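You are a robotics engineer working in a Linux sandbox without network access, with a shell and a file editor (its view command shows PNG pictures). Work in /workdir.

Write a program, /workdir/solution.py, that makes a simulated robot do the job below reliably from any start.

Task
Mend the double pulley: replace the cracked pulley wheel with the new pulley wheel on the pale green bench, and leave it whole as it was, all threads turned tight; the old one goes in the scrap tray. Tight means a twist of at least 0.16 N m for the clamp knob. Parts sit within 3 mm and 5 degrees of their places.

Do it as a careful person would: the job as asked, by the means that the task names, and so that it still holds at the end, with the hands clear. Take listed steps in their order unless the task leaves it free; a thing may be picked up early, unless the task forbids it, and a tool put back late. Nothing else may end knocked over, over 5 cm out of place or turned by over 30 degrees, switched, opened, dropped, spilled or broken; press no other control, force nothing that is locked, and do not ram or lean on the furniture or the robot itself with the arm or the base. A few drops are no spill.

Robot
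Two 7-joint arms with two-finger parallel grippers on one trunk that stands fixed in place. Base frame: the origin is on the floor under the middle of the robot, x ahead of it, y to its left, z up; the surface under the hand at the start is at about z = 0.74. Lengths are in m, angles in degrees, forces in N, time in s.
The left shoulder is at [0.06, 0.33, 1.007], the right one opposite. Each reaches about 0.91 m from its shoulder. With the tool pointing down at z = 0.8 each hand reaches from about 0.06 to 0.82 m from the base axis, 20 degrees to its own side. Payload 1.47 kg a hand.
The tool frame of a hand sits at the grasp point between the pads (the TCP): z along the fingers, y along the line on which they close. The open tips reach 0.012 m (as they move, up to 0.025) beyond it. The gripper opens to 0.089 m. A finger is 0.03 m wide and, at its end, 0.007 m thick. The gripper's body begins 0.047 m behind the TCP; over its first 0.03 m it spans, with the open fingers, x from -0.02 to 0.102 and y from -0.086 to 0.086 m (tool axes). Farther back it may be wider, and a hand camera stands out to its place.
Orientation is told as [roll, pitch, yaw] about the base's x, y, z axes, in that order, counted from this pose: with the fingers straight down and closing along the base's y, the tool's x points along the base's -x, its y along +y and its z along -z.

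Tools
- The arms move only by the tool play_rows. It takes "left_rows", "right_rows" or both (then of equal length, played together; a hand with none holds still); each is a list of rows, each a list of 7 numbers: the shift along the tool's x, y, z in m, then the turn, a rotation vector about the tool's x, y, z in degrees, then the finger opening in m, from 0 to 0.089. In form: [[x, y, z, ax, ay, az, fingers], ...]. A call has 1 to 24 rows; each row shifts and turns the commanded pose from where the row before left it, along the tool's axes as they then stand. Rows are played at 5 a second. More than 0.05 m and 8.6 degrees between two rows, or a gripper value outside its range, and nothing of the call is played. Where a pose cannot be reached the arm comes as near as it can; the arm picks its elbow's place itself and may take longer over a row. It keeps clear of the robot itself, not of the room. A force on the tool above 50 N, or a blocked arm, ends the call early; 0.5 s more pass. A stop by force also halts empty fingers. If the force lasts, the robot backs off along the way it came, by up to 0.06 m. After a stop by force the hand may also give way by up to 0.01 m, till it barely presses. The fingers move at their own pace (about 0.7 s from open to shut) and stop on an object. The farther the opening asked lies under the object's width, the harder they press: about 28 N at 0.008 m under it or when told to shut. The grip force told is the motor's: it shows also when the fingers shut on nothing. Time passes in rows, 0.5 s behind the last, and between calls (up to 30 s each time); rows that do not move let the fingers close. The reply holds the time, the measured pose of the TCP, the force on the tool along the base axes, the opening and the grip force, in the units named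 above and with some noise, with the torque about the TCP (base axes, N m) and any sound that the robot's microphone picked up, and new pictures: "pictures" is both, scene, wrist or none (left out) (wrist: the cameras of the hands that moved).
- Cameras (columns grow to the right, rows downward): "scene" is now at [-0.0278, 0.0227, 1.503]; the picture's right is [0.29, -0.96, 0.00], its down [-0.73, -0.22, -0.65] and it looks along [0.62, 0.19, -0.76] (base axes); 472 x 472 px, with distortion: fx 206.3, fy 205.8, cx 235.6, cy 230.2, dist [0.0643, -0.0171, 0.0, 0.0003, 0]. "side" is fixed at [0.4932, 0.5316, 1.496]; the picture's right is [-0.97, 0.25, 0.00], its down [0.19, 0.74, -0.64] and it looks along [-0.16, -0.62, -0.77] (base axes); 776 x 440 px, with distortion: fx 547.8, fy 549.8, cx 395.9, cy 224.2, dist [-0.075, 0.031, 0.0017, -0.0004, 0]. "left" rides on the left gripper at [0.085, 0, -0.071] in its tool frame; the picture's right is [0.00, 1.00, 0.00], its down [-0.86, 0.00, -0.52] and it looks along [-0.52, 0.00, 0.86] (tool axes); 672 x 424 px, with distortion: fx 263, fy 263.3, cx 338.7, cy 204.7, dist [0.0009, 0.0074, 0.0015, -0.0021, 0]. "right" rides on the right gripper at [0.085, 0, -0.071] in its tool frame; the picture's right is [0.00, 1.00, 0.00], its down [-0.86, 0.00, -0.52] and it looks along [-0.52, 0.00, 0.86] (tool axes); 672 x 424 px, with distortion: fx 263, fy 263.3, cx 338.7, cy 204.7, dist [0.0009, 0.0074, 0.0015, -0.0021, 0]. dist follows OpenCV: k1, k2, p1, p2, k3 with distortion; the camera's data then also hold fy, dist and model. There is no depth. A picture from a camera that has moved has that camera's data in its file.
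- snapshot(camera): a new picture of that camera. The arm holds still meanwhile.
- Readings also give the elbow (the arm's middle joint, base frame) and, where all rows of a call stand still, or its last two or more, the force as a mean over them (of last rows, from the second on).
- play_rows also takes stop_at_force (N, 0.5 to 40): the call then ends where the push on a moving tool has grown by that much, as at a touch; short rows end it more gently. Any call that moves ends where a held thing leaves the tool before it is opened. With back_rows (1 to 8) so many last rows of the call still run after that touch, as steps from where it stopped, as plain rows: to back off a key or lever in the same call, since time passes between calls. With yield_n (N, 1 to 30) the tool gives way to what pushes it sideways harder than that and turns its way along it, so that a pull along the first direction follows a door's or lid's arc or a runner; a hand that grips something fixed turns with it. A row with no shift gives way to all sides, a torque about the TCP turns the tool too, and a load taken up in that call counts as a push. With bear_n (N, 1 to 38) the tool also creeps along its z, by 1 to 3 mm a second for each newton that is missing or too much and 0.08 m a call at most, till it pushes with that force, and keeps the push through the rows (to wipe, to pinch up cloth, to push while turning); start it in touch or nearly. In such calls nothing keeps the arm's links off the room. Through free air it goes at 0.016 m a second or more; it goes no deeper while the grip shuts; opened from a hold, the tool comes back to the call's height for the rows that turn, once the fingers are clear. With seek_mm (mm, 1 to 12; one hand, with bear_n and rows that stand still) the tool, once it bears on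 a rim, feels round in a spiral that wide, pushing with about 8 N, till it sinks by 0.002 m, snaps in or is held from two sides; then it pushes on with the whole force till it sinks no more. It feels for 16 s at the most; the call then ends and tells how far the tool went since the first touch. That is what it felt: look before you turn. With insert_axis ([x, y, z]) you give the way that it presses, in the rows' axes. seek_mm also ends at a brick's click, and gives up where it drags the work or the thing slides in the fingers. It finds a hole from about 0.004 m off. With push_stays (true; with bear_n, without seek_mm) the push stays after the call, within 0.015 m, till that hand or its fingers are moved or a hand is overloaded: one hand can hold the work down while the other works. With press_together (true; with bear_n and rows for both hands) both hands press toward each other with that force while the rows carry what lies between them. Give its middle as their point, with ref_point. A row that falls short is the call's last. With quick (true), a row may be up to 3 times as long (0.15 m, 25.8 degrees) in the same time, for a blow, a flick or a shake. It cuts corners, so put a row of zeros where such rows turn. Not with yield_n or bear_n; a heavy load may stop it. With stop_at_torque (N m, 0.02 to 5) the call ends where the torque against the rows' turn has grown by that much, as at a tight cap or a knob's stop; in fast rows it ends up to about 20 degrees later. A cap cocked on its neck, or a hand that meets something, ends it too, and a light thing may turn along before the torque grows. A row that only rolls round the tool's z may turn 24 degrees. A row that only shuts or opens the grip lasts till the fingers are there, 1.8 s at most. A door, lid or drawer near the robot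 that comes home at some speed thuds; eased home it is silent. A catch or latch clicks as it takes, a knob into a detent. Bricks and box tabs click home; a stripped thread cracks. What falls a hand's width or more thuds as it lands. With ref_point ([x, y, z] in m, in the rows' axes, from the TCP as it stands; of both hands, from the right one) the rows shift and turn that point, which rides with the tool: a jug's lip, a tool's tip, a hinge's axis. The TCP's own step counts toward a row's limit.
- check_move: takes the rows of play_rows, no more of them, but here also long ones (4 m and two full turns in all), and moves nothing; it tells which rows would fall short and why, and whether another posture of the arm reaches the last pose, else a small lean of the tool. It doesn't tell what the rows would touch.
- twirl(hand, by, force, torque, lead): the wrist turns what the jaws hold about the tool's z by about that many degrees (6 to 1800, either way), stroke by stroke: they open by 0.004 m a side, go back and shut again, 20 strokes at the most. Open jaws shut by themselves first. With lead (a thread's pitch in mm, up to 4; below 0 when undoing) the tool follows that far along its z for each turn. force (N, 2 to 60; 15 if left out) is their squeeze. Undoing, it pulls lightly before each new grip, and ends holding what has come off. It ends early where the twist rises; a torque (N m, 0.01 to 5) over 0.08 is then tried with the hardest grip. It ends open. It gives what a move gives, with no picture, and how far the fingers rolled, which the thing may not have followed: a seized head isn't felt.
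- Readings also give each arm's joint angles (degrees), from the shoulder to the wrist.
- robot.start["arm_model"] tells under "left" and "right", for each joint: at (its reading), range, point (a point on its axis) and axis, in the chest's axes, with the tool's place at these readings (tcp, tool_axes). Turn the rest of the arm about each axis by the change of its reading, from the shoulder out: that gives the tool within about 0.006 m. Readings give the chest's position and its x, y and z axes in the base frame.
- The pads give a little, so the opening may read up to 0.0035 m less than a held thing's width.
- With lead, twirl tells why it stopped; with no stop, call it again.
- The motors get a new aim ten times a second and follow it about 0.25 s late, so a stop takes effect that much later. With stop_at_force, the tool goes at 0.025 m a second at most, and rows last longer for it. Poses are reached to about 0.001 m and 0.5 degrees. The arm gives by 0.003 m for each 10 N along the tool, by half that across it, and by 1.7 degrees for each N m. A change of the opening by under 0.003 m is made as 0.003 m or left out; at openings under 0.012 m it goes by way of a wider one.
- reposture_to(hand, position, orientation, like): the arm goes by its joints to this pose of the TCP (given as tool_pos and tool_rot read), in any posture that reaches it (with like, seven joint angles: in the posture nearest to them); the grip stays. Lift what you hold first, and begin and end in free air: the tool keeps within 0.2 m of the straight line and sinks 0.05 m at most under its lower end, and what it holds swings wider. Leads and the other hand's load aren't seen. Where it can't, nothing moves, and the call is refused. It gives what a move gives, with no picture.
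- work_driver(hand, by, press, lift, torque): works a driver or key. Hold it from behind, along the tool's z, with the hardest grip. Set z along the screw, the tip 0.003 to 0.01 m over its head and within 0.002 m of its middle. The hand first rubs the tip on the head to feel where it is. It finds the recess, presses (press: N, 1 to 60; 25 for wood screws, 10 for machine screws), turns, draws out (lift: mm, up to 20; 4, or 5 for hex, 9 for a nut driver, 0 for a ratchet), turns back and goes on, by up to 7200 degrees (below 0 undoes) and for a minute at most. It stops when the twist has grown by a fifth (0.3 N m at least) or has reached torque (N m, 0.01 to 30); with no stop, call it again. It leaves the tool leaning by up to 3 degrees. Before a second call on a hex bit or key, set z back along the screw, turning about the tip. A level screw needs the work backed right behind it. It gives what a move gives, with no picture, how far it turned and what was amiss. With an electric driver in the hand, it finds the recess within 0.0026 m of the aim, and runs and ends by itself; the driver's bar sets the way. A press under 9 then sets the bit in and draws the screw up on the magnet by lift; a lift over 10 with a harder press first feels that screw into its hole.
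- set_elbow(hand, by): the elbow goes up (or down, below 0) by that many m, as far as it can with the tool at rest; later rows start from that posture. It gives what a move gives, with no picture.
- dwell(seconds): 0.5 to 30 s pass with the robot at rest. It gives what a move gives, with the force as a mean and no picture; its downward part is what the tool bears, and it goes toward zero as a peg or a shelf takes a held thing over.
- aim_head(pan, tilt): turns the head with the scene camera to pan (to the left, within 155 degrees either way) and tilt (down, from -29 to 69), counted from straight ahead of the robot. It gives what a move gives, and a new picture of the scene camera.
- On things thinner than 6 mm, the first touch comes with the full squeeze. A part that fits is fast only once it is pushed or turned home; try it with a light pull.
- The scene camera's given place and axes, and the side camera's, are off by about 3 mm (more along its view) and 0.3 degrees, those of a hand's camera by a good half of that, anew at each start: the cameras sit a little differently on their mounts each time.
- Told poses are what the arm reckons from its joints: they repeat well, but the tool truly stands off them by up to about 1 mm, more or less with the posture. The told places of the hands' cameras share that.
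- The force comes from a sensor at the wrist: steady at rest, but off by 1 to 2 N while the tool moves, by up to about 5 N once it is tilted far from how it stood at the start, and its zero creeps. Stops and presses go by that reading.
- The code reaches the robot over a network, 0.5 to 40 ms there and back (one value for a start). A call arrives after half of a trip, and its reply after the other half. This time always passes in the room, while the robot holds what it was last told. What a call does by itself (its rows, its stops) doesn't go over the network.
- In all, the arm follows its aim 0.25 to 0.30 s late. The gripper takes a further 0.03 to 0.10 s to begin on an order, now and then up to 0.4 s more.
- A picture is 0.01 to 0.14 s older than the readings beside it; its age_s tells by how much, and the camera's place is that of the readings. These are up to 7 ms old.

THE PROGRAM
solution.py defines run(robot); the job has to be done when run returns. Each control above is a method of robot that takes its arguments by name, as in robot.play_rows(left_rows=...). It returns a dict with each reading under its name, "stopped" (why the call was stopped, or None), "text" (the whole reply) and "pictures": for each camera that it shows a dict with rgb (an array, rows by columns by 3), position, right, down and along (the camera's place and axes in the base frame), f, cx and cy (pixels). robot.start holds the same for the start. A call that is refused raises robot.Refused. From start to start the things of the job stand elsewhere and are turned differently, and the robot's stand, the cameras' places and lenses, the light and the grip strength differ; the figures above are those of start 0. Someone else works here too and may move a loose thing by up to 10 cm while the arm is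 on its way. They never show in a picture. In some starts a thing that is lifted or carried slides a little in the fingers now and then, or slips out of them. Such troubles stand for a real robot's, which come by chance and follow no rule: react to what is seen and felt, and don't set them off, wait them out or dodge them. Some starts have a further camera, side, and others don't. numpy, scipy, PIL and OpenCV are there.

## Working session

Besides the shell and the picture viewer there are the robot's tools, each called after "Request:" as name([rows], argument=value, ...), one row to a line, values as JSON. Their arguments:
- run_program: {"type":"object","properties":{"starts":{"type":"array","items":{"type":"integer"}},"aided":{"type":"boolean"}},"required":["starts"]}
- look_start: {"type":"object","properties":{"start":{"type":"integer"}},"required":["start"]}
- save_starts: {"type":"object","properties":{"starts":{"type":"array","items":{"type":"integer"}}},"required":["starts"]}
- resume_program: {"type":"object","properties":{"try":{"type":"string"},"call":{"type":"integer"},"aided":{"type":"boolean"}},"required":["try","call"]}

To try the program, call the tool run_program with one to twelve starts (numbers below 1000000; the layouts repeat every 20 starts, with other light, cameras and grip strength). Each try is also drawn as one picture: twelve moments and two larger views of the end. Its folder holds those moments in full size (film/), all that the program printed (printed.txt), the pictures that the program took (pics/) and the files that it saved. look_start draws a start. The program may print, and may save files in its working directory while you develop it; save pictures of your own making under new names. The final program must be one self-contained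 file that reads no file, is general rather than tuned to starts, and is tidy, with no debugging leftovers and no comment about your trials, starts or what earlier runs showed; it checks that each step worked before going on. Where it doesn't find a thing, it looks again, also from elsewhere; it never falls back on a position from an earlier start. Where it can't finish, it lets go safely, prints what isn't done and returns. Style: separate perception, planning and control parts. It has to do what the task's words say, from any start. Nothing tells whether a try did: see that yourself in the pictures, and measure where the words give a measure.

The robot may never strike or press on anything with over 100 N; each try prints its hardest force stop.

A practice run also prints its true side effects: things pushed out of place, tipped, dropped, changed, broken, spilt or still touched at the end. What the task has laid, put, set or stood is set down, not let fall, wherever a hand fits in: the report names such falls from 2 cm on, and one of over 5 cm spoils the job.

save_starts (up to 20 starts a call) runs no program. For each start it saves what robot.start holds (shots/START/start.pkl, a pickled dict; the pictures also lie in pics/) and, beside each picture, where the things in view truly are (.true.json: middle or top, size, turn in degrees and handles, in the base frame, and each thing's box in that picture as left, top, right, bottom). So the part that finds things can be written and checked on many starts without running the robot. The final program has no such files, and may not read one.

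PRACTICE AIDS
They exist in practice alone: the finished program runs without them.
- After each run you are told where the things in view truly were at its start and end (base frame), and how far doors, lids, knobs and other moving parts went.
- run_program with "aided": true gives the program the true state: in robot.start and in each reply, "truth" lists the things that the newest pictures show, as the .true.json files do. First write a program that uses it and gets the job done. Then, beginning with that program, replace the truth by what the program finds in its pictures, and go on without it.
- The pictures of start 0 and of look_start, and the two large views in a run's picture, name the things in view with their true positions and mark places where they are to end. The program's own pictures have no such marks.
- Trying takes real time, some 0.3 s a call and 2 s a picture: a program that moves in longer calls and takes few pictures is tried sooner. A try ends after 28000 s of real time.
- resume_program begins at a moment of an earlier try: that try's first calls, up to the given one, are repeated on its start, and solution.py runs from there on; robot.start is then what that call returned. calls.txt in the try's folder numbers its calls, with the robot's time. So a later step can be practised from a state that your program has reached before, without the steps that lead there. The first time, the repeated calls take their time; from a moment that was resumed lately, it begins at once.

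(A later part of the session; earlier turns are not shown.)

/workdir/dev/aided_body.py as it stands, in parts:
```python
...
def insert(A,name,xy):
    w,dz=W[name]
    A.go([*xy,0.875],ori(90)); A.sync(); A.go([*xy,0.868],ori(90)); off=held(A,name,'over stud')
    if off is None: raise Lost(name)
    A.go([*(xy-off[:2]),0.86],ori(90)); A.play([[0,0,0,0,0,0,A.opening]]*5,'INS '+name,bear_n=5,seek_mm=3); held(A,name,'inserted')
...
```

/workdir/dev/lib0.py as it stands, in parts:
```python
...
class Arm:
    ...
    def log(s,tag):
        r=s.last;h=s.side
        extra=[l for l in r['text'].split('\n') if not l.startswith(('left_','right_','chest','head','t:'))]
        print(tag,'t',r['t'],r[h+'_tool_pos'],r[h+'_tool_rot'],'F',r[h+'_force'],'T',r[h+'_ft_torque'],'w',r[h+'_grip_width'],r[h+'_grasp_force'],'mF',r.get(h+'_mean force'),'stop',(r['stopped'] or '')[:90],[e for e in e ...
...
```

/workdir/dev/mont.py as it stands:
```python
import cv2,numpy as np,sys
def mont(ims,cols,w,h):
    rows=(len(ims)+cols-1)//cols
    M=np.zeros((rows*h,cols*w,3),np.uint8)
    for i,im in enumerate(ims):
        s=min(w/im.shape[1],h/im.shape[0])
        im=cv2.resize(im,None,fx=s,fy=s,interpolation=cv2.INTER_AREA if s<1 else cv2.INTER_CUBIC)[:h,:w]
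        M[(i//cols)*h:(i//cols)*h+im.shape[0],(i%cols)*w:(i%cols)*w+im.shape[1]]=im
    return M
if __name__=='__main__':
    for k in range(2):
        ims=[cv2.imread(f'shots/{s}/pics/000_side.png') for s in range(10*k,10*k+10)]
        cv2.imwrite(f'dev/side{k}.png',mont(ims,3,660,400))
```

```bash
cd /workdir
python - <<'E'
import glob,re
for f in sorted(glob.glob('runs/010*/printed.txt')):
    prev=None
    for l in open(f):
        m=re.match(r'HELD (.*) (free|gripped|lifted|carried|lowered|over stud|inserted) \[([^\]]*)\] tilt (\d+)',l)
        if m:
            v=[float(x) for x in m[3].split()]
            if m[2] not in('free','gripped') and (max(abs(a-b) for a,b in zip(v,prev))>1.5 or int(m[4])>1): print(f[5:17],m[1],m[2],prev,v,m[4])
            prev=v
E
grep -ho "stopped in row [0-9]* (left hand): the torque[^\"]*" runs/00[3-5]*/printed.txt | head -1; grep -ho "'[a-z ]*sound[^]]*\]\|heard[^]]*\]" runs/0*/printed.txt | sort | uniq -c
cat > dev/data.py <<'E'
import glob,json,pickle,cv2,numpy as np
def run_pics(run):
    fs=[f for f in sorted(glob.glob(run+'/pics/*.png'),key=lambda f:int(f.split('/')[-1].split('_')[0])) if '/000_' not in f]
    ms=[json.loads(l[4:]) for l in open(run+'/printed.txt') if l.startswith('PIC ')]
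    assert len(fs)==len(ms),(run,len(fs),len(ms))
    for f,m in zip(fs,ms): m['file']=f
    return ms
def load(m):
    p=dict(m['cam']); p['rgb']=cv2.imread(m['file'])[:,:,::-1].copy(); return p
def start(s):
    d=pickle.load(open(f'shots/{s}/start.pkl','rb')); T={}
    for f in glob.glob(f'shots/{s}/pics/*.true.json'):
        for t in json.load(open(f))['things']:
            if 'centre' in t: T[(t['name'],tuple(t['centre']))]=t
    return d,list(T.values())
E
python -c "
import sys;sys.path.insert(0,'dev')
from data import *
for r in glob.glob('runs/010*')+glob.glob('runs/008*'): print(r,len(glob.glob(r+'/pics/*.png')),sum(l.startswith('PIC ') for l in open(r+'/printed.txt')))"
```

```text
010_start11/ clamp knob lifted [-2.2, -0.3, 19.7] [-2.4, 0.0, 19.8] 2
010_start11/ clamp knob over stud [-2.4, 0.0, 19.8] [-2.0, -0.2, 19.5] 3
010_start2/p clamp knob over stud [0.7, 0.3, 19.7] [1.2, -0.5, 17.4] 0
010_start4/p clamp knob lifted [0.3, -0.0, 21.9] [0.3, 0.1, 24.4] 2
010_start4/p clamp knob over stud [0.3, 0.1, 24.4] [0.2, -0.4, 24.5] 2
stopped in row 15 (left hand): the torque grew by the amount asked; the commanded pose is  []
runs/010_start5 90 86
runs/010_start6 10 6
runs/010_start4 90 86
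runs/010_start2 90 86
runs/010_start3 90 86
runs/010_start11 93 89
runs/008_start1 60 56
```

```bash
cd /workdir; python - <<'E'
import sys;sys.path.insert(0,'dev')
from data import *
from mont import *
ims=[]
for r in ('runs/010_start2','runs/010_start4','runs/010_start11'):
    ms=run_pics(r)
    for tag in ('knoblow90','held clamp knob over stud','held brass spacer over stud','held pulley wheel over stud','held cover plate over stud'):
        m=[m for m in ms if m['tag']==tag][0]
        im=cv2.imread(m['file'])[::-1,::-1]
        ims.append(im[60:300,210:450] if 'plate' in tag else im[70:230,250:410] if 'wheel' in tag else im[110:220,275:385])
cv2.imwrite('dev/a.png',np.clip(mont(ims,5,360,360)*1.5,0,255).astype(np.uint8))
E
```

```text
(no output)
```

View /workdir/dev/a.png

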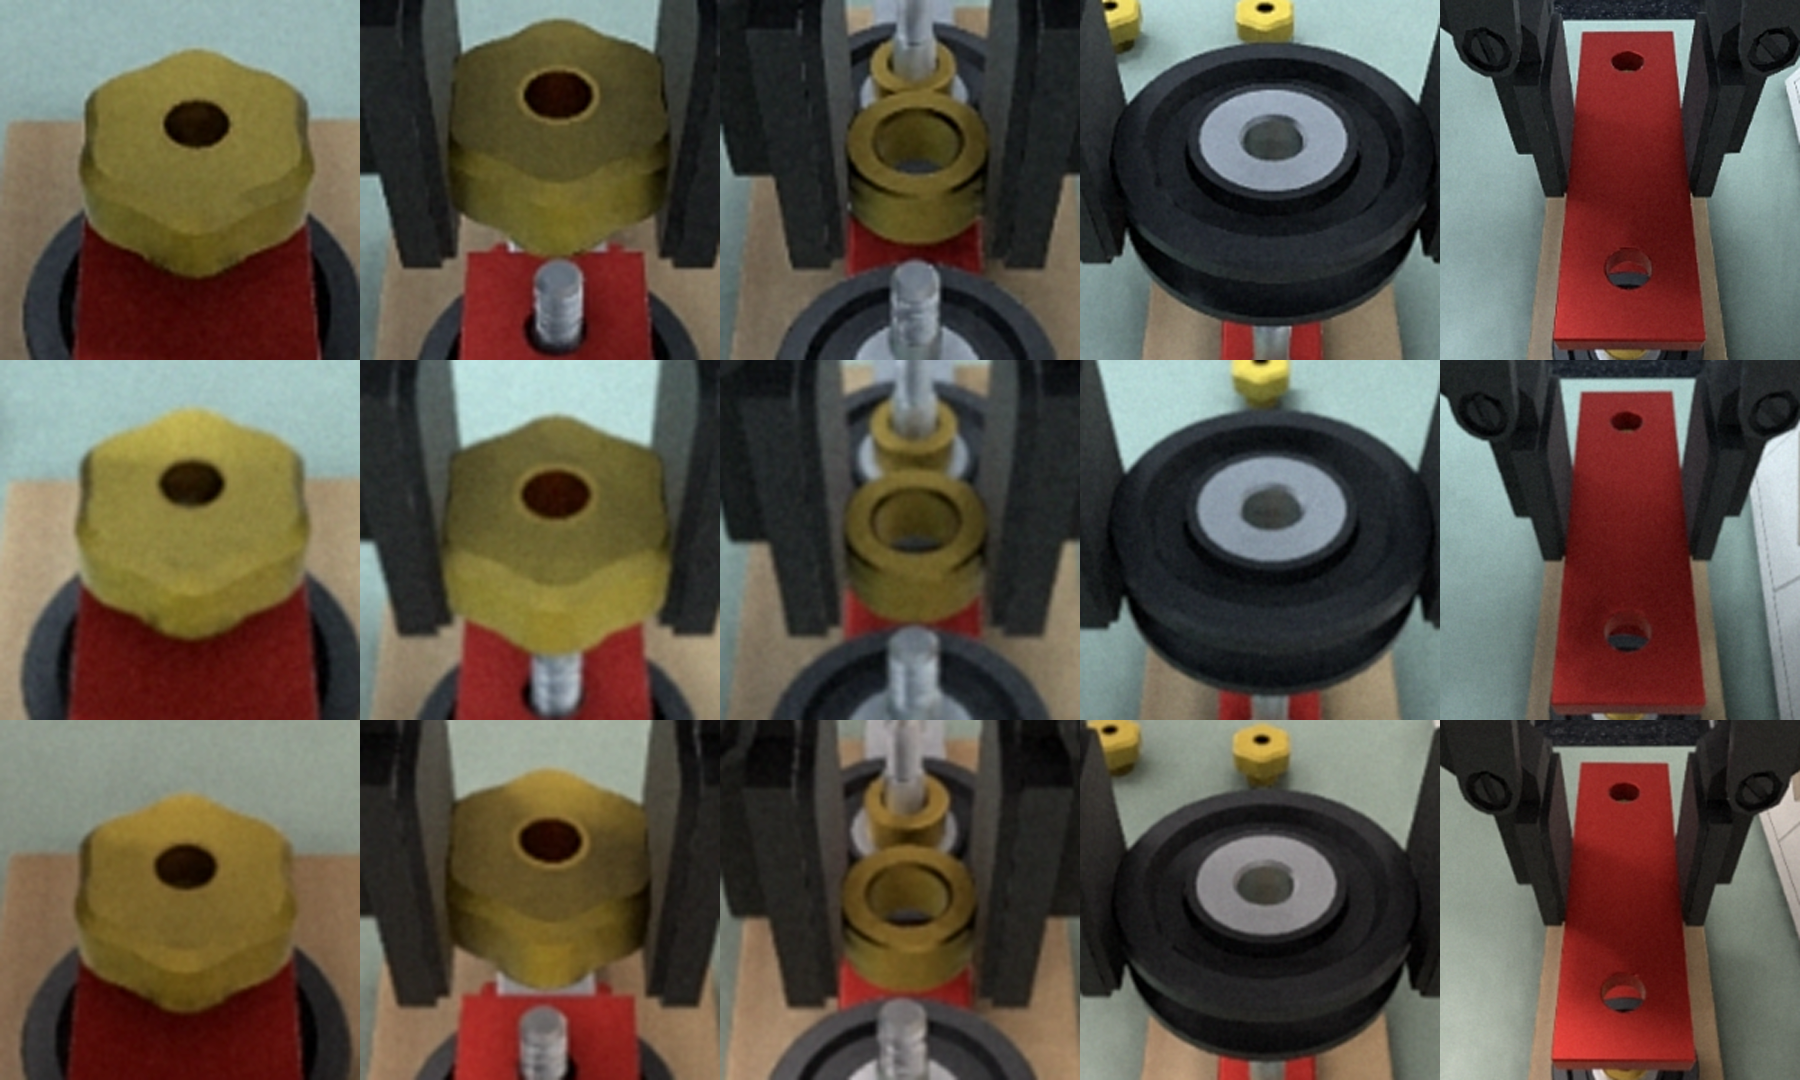

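```bash
cd /workdir; cat > dev/col.py <<'E'
import sys;sys.path.insert(0,'dev')
from data import *
def proj(p,X):
    R=np.array([p['right'],p['down'],p['along']]); K=np.array([[p['f'],0,p['cx']],[0,p['fy'],p['cy']],[0,0,1]])
    return cv2.projectPoints((np.array(X,float)-p['position'])@R.T,np.zeros(3),np.zeros(3),K,np.array(p['dist']))[0][:,0]
def feats(rgb):
    l=np.log(cv2.GaussianBlur(rgb.astype(np.float32),(0,0),1.0)+6)
    return np.dstack([l[...,0]-l[...,1],l[...,1]-l[...,2],l[...,1]])
def bench(F):
    f=F[::3,::3].reshape(-1,3); g=f[:,1]-f[:,0]
    m=(g>0.13)&(g<0.4)&(f[:,2]>np.log(55))&(f[:,0]<0)&(f[:,0]>-0.4)&(abs(f[:,1])<0.25)
    return np.median(f[m],0),m.mean()
S={}
def samp(n,p,F,b,X):
    for u,v in proj(p,X):
        if 2<u<670 and 2<v<245 or (270<u<410 and 2<v<340): S.setdefault(n,[]).append(F[int(round(v)),int(round(u))]-b)
for s in range(20):
    d,T=start(s)
    g=lambda n:[np.array(t['centre']) for t in T if t['name']==n]
    c=g('cover plate')[0]
    for cam in ('left','right'):
        p=d['pictures'][cam]; F=feats(p['rgb']); b,fr=bench(F); S.setdefault('abs bench',[]).append(b)
        samp('bench',p,F,b,[[c[0]-0.055,c[1],0.74],[c[0]+0.03,c[1]+0.14,0.74],[c[0]-0.2,c[1]+0.25,0.74],[c[0]-0.21,c[1]-0.3,0.74]])
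        samp('plate',p,F,b,[c+[0,0,0.004]]); samp('board',p,F,b,[[c[0]-0.035,c[1]+k,0.76] for k in(-0.1,0,0.1)])
        samp('knob',p,F,b,[k+[-0.009,0,0.01] for k in g('clamp knob')]); samp('tray',p,F,b,[g('scrap tray')[0]+[a,a,0.015] for a in(-0.02,0,0.02)])
        w=[k for k in g('pulley wheel') if k[2]<0.76][0]; samp('wheel',p,F,b,[w+[0.022,0,0.009]]); samp('hub',p,F,b,[w+[0.009,0,0.009]])
        samp('cracked',p,F,b,[g('cracked pulley wheel')[0]+[-0.026,0,0.009]]); samp('good',p,F,b,[g('cracked pulley wheel')[0]+[-0.026,0.08,0.009]])
for r in glob.glob('runs/010*'):
    B=[]
    for m in run_pics(r):
        p=load(m); F=feats(p['rgb']); b,fr=bench(F); B.append([*b,fr])
        if m['tag'].startswith(('held','at ')):
            t=min(m['truth'],key=lambda t:np.linalg.norm(np.array(t['centre'])-m['pos'])); c=np.array(t['centre'])
            if 'inserted' in m['tag'] or t['name'] not in m['tag']: continue
            rr={'clamp knob':0.009,'brass spacer':0.008,'cover plate':0.01,'pulley wheel':0.025,'cracked pulley wheel':0.025}[t['name']]
            samp('near '+t['name'],p,F,b,[c+[rr*a,0,t['size'][2]/2] for a in(-1,1)])
            if 'wheel' in t['name']: samp('near hub '+t['name'],p,F,b,[c+[0.009*a,0,0.009] for a in(-1,1)])
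    print(r,np.round(np.min(B,0),2),np.round(np.max(B,0),2))
for n,v in S.items(): print('%-30s'%n,len(v),*[np.round(np.percentile(np.array(v)[:,i],[3,50,97]),2) for i in range(3)])
E
python dev/col.py
```

```text
runs/010_start5 [-0.16  0.04  4.59  0.16] [-0.1   0.08  4.9   0.66]
runs/010_start6 [-0.12  0.04  4.73  0.15] [-0.11  0.05  4.79  0.42]
runs/010_start4 [-0.17  0.01  4.6   0.17] [-0.14  0.03  5.04  0.6 ]
runs/010_start2 [-0.18 -0.01  4.61  0.17] [-0.15  0.01  4.93  0.6 ]
runs/010_start3 [-0.17 -0.    4.18  0.01] [-0.13  0.02  4.82  0.18]
runs/010_start11 [-0.11  0.07  4.54  0.16] [-0.06  0.09  4.87  0.45]
abs bench                      40 [-0.2  -0.12 -0.05] [-0.01  0.04  0.09] [4.46 4.81 5.  ]
bench                          125 [-0.01  0.    0.15] [-0.02  0.    0.28] [-0.31 -0.06  0.34]
plate                          38 [1.23 1.29 1.38] [0.03 0.05 0.1 ] [-1.49 -1.34 -0.86]
board                          120 [0.24 0.27 0.3 ] [0.16 0.2  0.23] [-0.42 -0.24  0.12]
knob                           74 [0.22 0.24 0.33] [0.65 0.73 0.8 ] [-0.23  0.1   0.51]
tray                           108 [0.05 0.07 0.09] [-0.13 -0.12 -0.1 ] [-0.61 -0.41  0.1 ]
wheel                          38 [-0.    0.06  0.12] [-0.13 -0.1  -0.04] [-1.34 -0.95 -0.6 ]
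hub                            38 [0.08 0.09 0.1 ] [-0.1  -0.08 -0.07] [-0.49 -0.06  0.29]
cracked                        40 [0.27 0.3  0.34] [0.21 0.25 0.31] [-0.9  -0.63 -0.33]
good                           40 [0.07 0.1  0.2 ] [-0.14 -0.1  -0.06] [-1.6  -1.22 -0.72]
near clamp knob                160 [0.19 0.24 0.26] [0.39 0.57 0.68] [-0.87 -0.6  -0.03]
near cover plate               90 [1.28 1.32 1.37] [0.   0.03 0.07] [-1.7  -1.56 -1.02]
near brass spacer              90 [0.19 0.29 0.32] [0.22 0.6  0.74] [-1.16 -0.79 -0.17]
near cracked pulley wheel      50 [0.15 0.29 0.33] [0.05 0.23 0.3 ] [-2.4  -1.14 -0.4 ]
near hub cracked pulley wheel  50 [0.19 0.21 0.22] [0.05 0.08 0.1 ] [-0.85 -0.63 -0.24]
near pulley wheel              40 [0.03 0.07 0.11] [-0.15 -0.12 -0.07] [-1.95 -1.55 -0.82]
near hub pulley wheel          40 [0.07 0.08 0.09] [-0.1  -0.09 -0.07] [-0.49 -0.07  0.3 ]
```

```bash
cd /workdir && ls && ls dev runs
```

```text
dev
pics
runs
shots
solution.py
start0
dev:
a.png
aided_body.py
b.png
col.py
data.py
lib0.py
mont.py
rep0.sh
show.py
side0.png
side1.png
summ.py

runs:
002_start0
003_start0
004_start0
005_start0
006_start0
008_start1
009_start1
010_start11
010_start2
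010_start3
010_start4
010_start5
010_start6
```

```bash
cd /workdir && cat dev/lib0.py && cat dev/aided_body.py && cat dev/data.py dev/mont.py dev/show.py
```

```text
import numpy as np, cv2, pickle
from scipy.spatial.transform import Rotation as Rot
DOWN=np.diag([-1.,1.,-1.])
def ori(yaw=0,pitch=0,roll=0):
    return Rot.from_euler('xyz',[roll,pitch,yaw],degrees=True).as_matrix()@DOWN
class Arm:
    def __init__(s,robot,side):
        s.robot=robot; s.side=side; s.last=robot.start; s.sync(); s.opening=min(0.089,round(s.width,3))
        if s.last[side+'_grasp_force']>3: s.opening=max(0,s.width-0.008)
    @property
    def pos(s): return np.array(s.last[s.side+'_tool_pos'])
    @property
    def rot(s):
        r=s.last[s.side+'_tool_rot']; return ori(r[2],r[1],r[0])
    @property
    def width(s): return s.last[s.side+'_grip_width']
    def sync(s): s.p=s.pos; s.R=s.rot
    def log(s,tag):
        r=s.last;h=s.side
        extra=[l for l in r['text'].split('\n') if not l.startswith(('left_','right_','chest','head','t:'))]
        print(tag,'t',r['t'],r[h+'_tool_pos'],r[h+'_tool_rot'],'F',r[h+'_force'],'T',r[h+'_ft_torque'],'w',r[h+'_grip_width'],r[h+'_grasp_force'],'mF',r.get(h+'_mean force'),'stop',(r['stopped'] or '')[:90],[e for e in extra if 'joints allow' not in e and 'stopped in' not in e])
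    def rows(s,p,R,opening,step=0.04,ang=8):
        p=np.array(p,float); d=p-s.p; rv=Rot.from_matrix(s.R.T@R).as_rotvec()
        n=int(max(1,np.ceil(np.linalg.norm(d)/step),np.ceil(np.degrees(np.linalg.norm(rv))/ang)))
        out=[];Rc=s.R
        for i in range(n):
            out.append([*(Rc.T@d/n),*np.degrees(rv/n),opening]); Rc=Rc@Rot.from_rotvec(rv/n).as_matrix()
        s.p=p;s.R=R;s.opening=opening
        return [[float(x) for x in r] for r in out]
    def play(s,rows,tag='',**kw):
        for i in range(0,len(rows),24):
            s.last=s.robot.play_rows(**{s.side+'_rows':rows[i:i+24]},**kw); s.log(tag)
        if 'out of reach' in s.last['text'] or 'passed its limit' in s.last['text']: raise Lost(s.last['text'][-200:].replace('\n',' '))
        if s.last['stopped'] or 'bear_n' in kw or 'yield_n' in kw: s.sync()
        return s.last
    def go(s,p,R=None,opening=None,step=0.04,tag='go',**kw):
        if s.p[2]>0.87 and abs(s.last[s.side+'_joint angles'][2])>30:
            j=s.last[s.side+'_joint angles']; s.last=s.robot.set_elbow(hand=s.side,by=0.2); print('ELBOW',j,s.last[s.side+'_joint angles'],s.pos-s.p)
        return s.play(s.rows(p,s.R if R is None else R,s.opening if opening is None else opening,step),tag,**kw)
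    def grip(s,o,n=1,**kw):
        s.opening=o
        return s.play([[0,0,0,0,0,0,o]]*n,'grip',**kw)
    def snap(s,cam=None):
        r=s.robot.snapshot(camera=cam or s.side); s.truth=r.get('truth'); return r['pictures'][cam or s.side]
    def twirl(s,**kw):
        s.last=s.robot.twirl(hand=s.side,**kw); s.log('twirl %s'%kw); s.sync(); return s.last
def things(truth,name):
    if isinstance(truth,dict): truth=truth.get('things',truth)
    return [t for t in truth if t['name']==name and 'centre' in t]
def turn(L,deg,pitch,o,per=20,still=3,**kw):
    n=int(np.ceil(abs(deg)/per)); dz=pitch*deg/360
    L.p=L.p+[0,0,dz]; L.R=Rot.from_euler('z',deg,degrees=True).as_matrix()@L.R; L.opening=o
    return L.play([[0,0,-dz/n,0,0,-deg/n,o]]*n+[[0,0,0,0,0,0,o]]*still,'turn',**kw)
def settle(L,p,R,n=4,tol=0.00015):
    p=np.array(p,float)
    for i in range(n):
        e=p-L.pos
        if np.linalg.norm(e[:2])<tol: break
        e[2]=0
        L.go(L.p+e*0.8,tag='settle')
import json
N=[0]; SEEN={}
def look(A,tag):
    r=A.robot.snapshot(camera=A.side); pic=r['pictures'][A.side]; A.truth=r['truth']; N[0]+=1
    meta={k:(v.tolist() if hasattr(v,'tolist') else v) for k,v in pic.items() if k!='rgb'}
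    print('PIC',json.dumps(dict(tag=tag,side=A.side,cam=meta,pos=A.last[A.side+'_tool_pos'],rot=A.last[A.side+'_tool_rot'],w=A.width,truth=[t for t in r['truth'] if 'roller' not in t['name'] and 'centre' in t])))
    for t in r['truth']:
        if 'centre' in t and (t['name']=='scrap tray' or (t['name']=='pulley wheel' and t['centre'][2]<0.76)): SEEN[t['name']]=t
def near(A,name,p):
    c=things(A.truth,name)
    return min(c,key=lambda t:np.linalg.norm(np.array(t['centre'])[:len(p)]-p)) if c else None
def held(A,name,tag):
    look(A,'held '+name+' '+tag); t=near(A,name,A.pos)
    if t is None: print('HELD',name,tag,'unseen',A.width); return None
    off=np.array(t['centre'])-A.pos
    print('HELD',name,tag,np.round(A.rot.T@off*1000,1),'tilt',t['tilt'],'w',A.width,t['centre']); return off if np.linalg.norm(off)<0.04 else None
W={'clamp knob':(0.028,0.0225),'cover plate':(0.034,0.0215),'brass spacer':(0.02,0.0215),'pulley wheel':(0.058,0.014),'cracked pulley wheel':(0.058,0.014)}
class Lost(Exception): pass
def pick(A,name,p,yaw=90):
    w,dz=W[name]
    for i in range(4):
        A.go([*p[:2],0.875],ori(yaw),opening=w+0.016); look(A,'over '+name); t=near(A,name,np.array(p))
        d=np.linalg.norm(np.array(t['centre'][:2])-p[:2]); p=np.array(t['centre'])
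        if name=='cover plate': yaw=t['yaw']%180
        if name=='clamp knob': yaw=60+t['yaw']%60
        if d>0.004: print('MOVED',name,d,t); continue
        A.go([*p[:2],min(0.875,p[2]+dz+0.04)]); look(A,'near '+name); t=near(A,name,p)
        d=np.linalg.norm(np.array(t['centre'][:2])-p[:2]); p=np.array(t['centre'])
        if d>0.004: print('MOVED late',name,d,t); A.go([*A.p[:2],0.875]); continue
        break
    A.go([*p[:2],p[2]+dz],stop_at_force=8); look(A,'at '+name); A.grip(w-0.008,2); held(A,name,'gripped')
    A.go([*p[:2],0.875],step=0.008)
    if held(A,name,'lifted') is None: raise Lost(name)
def put(A,name,xy,z,yaw=90):
    w,dz=W[name]
    A.go([*xy,0.875],ori(yaw))
    if held(A,name,'carried') is None: raise Lost(name)
    A.go([*xy,z+dz+0.012]); held(A,name,'lowered'); A.go([*xy,z+dz-0.006],step=0.002,stop_at_force=3); A.grip(w+0.014); look(A,'put '+name); A.go([*xy,0.875],ori(yaw))
def insert(A,name,xy):
    w,dz=W[name]
    A.go([*xy,0.875],ori(90)); A.sync(); A.go([*xy,0.868],ori(90)); off=held(A,name,'over stud')
    if off is None: raise Lost(name)
    A.go([*(xy-off[:2]),0.86],ori(90)); A.play([[0,0,0,0,0,0,A.opening]]*5,'INS '+name,bear_n=5,seek_mm=3); held(A,name,'inserted')
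def run(robot):
    L=Arm(robot,'left'); Rr=Arm(robot,'right')
    c=np.array(things(robot.start['truth'],'cover plate')[0]['centre'][:2]); A=c+[0,0.04]; B=c-[0,0.04]
    Rr.go([c[0]-0.12,c[1]-0.25,1.0]); L.go([c[0]-0.12,c[1]+0.2,1.0]); look(Rr,'survey'); look(L,'survey')
    Rr.go([0.33,-0.42,1.08]); L.go([c[0]-0.1,c[1],0.98]); look(L,'survey')
    L.go([c[0]+0.02,c[1]+0.22,1.03]); look(L,'survey')
    tray=np.array(SEEN['scrap tray']['centre'][:2]); new=np.array(SEEN['pulley wheel']['centre'])
    obst=[(tray,0.08),(new[:2],0.04)]; spots={}
    G=np.array([[x,y] for x in np.arange(-0.18,-0.104,0.005) for y in np.arange(-0.2,0.22,0.005)]+[[x,y] for x in np.arange(-0.1,0.0,0.005) for y in np.arange(0.18,0.2,0.005)])+c
    for n,r in (('plate',0.06),('A',0.025),('B',0.025),('spacer',0.02)):
        cl=np.min([np.linalg.norm(G-p,axis=1)-q for p,q in obst],axis=0)-r
        g=G[np.argmax(np.minimum(cl,0.03)-0.02*np.linalg.norm(G-c-[0,0.05],axis=1))]; spots[n]=g; obst.append((g,r))
    try:
        for n,xy in (('A',A),('B',B)):
            L.go([*xy,0.88],ori(90),opening=0.06); look(L,'knob90'); L.go([*xy,0.88],ori(210)); look(L,'knob210'); L.go([*xy,0.839],ori(210)); look(L,'knoblow210'); L.go([*xy,0.839],ori(90)); look(L,'knoblow90'); L.go([*xy,0.839],ori(30)); look(L,'knoblow30')
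            for i in range(30):
                L.grip(0.02); turn(L,180,0.00125,0.02,per=23,still=0)
                if i>=9:
                    p=L.p.copy();R=L.R.copy()
                    r=L.play(L.rows(p+[0,0,0.003],R,0.02)+[[0,0,0,0,0,0,0.02]]*3,'pull')
                    if r['left_mean force'][2]>-2.5: break
                    L.go(p,R)
                L.grip(0.042); turn(L,-180,0,0.042,per=23,still=0)
            print('STROKES',i+1)
            held(L,'clamp knob','free'); L.go([*xy,0.875],step=0.006); L.go(L.p,ori(90))
            if held(L,'clamp knob','lifted') is None: raise Lost('knob')
            put(L,'clamp knob',spots[n],0.7505)
        pick(L,'cover plate',[*c,0.802]); put(L,'cover plate',spots['plate'],0.744)
        pick(L,'brass spacer',[*B,0.793]); put(L,'brass spacer',spots['spacer'],0.745)
        pick(L,'cracked pulley wheel',[*B,0.779]); L.go([*tray,0.875]); look(L,'tray')
        t=SEEN['scrap tray']; print('TRAYMOVE',np.array(t['centre'][:2])-tray); put(L,'cracked pulley wheel',np.array(t['centre'][:2]),0.753,t['yaw']%180)
        pick(L,'pulley wheel',new,yaw=90 if new[0]<c[0]+0.05 else 260); L.go([min(L.p[0],c[0]),*L.p[1:]]); insert(L,'pulley wheel',B); L.grip(0.074); L.go([*B,0.875],ori(90))
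        pick(L,'brass spacer',[*spots['spacer'],0.745]); insert(L,'brass spacer',B); L.grip(0.035); L.go([*B,0.875],ori(90))
        pick(L,'cover plate',[*spots['plate'],0.744]); insert(L,'cover plate',c); L.grip(0.05); L.go([*c,0.875],ori(90))
        for n,xy in (('A',A),('B',B)):
            pick(L,'clamp knob',[*spots[n],0.75]); insert(L,'clamp knob',xy)
            L.grip(0.042); L.sync(); z=L.p[2]
            for i in range(16):
                L.go([*xy,z],ori(120)); L.go([*xy,z],ori(210)); L.grip(0.02)
                if i<2: L.go(L.p-[0,0,0.001])
                r=turn(L,-180,0.00125,0.02,per=15,stop_at_torque=0.12,still=0); z-=0.000625
                if r['stopped']: break
                L.grip(0.042)
            print('STROKES',i+1)
            for i in range(12):
                r=turn(L,-2.5,0,0.02); print('TQ',r['left_ft_torque'][2],r['left_tool_rot'][2],L.width)
                if r['left_ft_torque'][2]>0.36: break
            L.grip(0.045); L.go([*xy,0.875],ori(90)); look(L,'done')
    except Lost as e:
        print('LOST',e); L.go([*L.p[:2],0.95],opening=0.089); look(L,'lost'); L.go([c[0]-0.08,c[1],0.95],ori(0)); look(L,'lost')
import glob,json,pickle,cv2,numpy as np
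def run_pics(run):
    fs=[f for f in sorted(glob.glob(run+'/pics/*.png'),key=lambda f:int(f.split('/')[-1].split('_')[0])) if '/000_' not in f]
    ms=[json.loads(l[4:]) for l in open(run+'/printed.txt') if l.startswith('PIC ')]
    assert len(fs)==len(ms),(run,len(fs),len(ms))
    for f,m in zip(fs,ms): m['file']=f
    return ms
def load(m):
    p=dict(m['cam']); p['rgb']=cv2.imread(m['file'])[:,:,::-1].copy(); return p
def start(s):
    d=pickle.load(open(f'shots/{s}/start.pkl','rb')); T={}
    for f in glob.glob(f'shots/{s}/pics/*.true.json'):
        for t in json.load(open(f))['things']:
            if 'centre' in t: T[(t['name'],tuple(t['centre']))]=t
    return d,list(T.values())
import cv2,numpy as np,sys
def mont(ims,cols,w,h):
    rows=(len(ims)+cols-1)//cols
    M=np.zeros((rows*h,cols*w,3),np.uint8)
    for i,im in enumerate(ims):
        s=min(w/im.shape[1],h/im.shape[0])
        im=cv2.resize(im,None,fx=s,fy=s,interpolation=cv2.INTER_AREA if s<1 else cv2.INTER_CUBIC)[:h,:w]
        M[(i//cols)*h:(i//cols)*h+im.shape[0],(i%cols)*w:(i%cols)*w+im.shape[1]]=im
    return M
if __name__=='__main__':
    for k in range(2):
        ims=[cv2.imread(f'shots/{s}/pics/000_side.png') for s in range(10*k,10*k+10)]
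        cv2.imwrite(f'dev/side{k}.png',mont(ims,3,660,400))
import sys,glob;sys.path.insert(0,'dev')
from mont import *
run=glob.glob('runs/%s*'%sys.argv[1])[0]
cols=int(sys.argv[2]); w=int(sys.argv[3])
fs=[f for f in sorted(glob.glob(run+'/pics/*.png')) if '/000_' not in f]
if len(sys.argv)>4: fs=eval('fs[%s]'%sys.argv[4]) if ':' in sys.argv[4] else [fs[int(i)] for i in sys.argv[4].split(',')]
ims=[]
for f in fs:
    im=cv2.imread(f)
    if 'left' in f or 'right' in f: im=im[::-1,::-1].copy()
    cv2.putText(im,f.split('/')[-1],(5,im.shape[0]-8),0,0.7,(0,255,255),2)
    ims.append(im)
cv2.imwrite('dev/a.png',mont(ims,cols,w,w*424//672))
print(len(fs))
```

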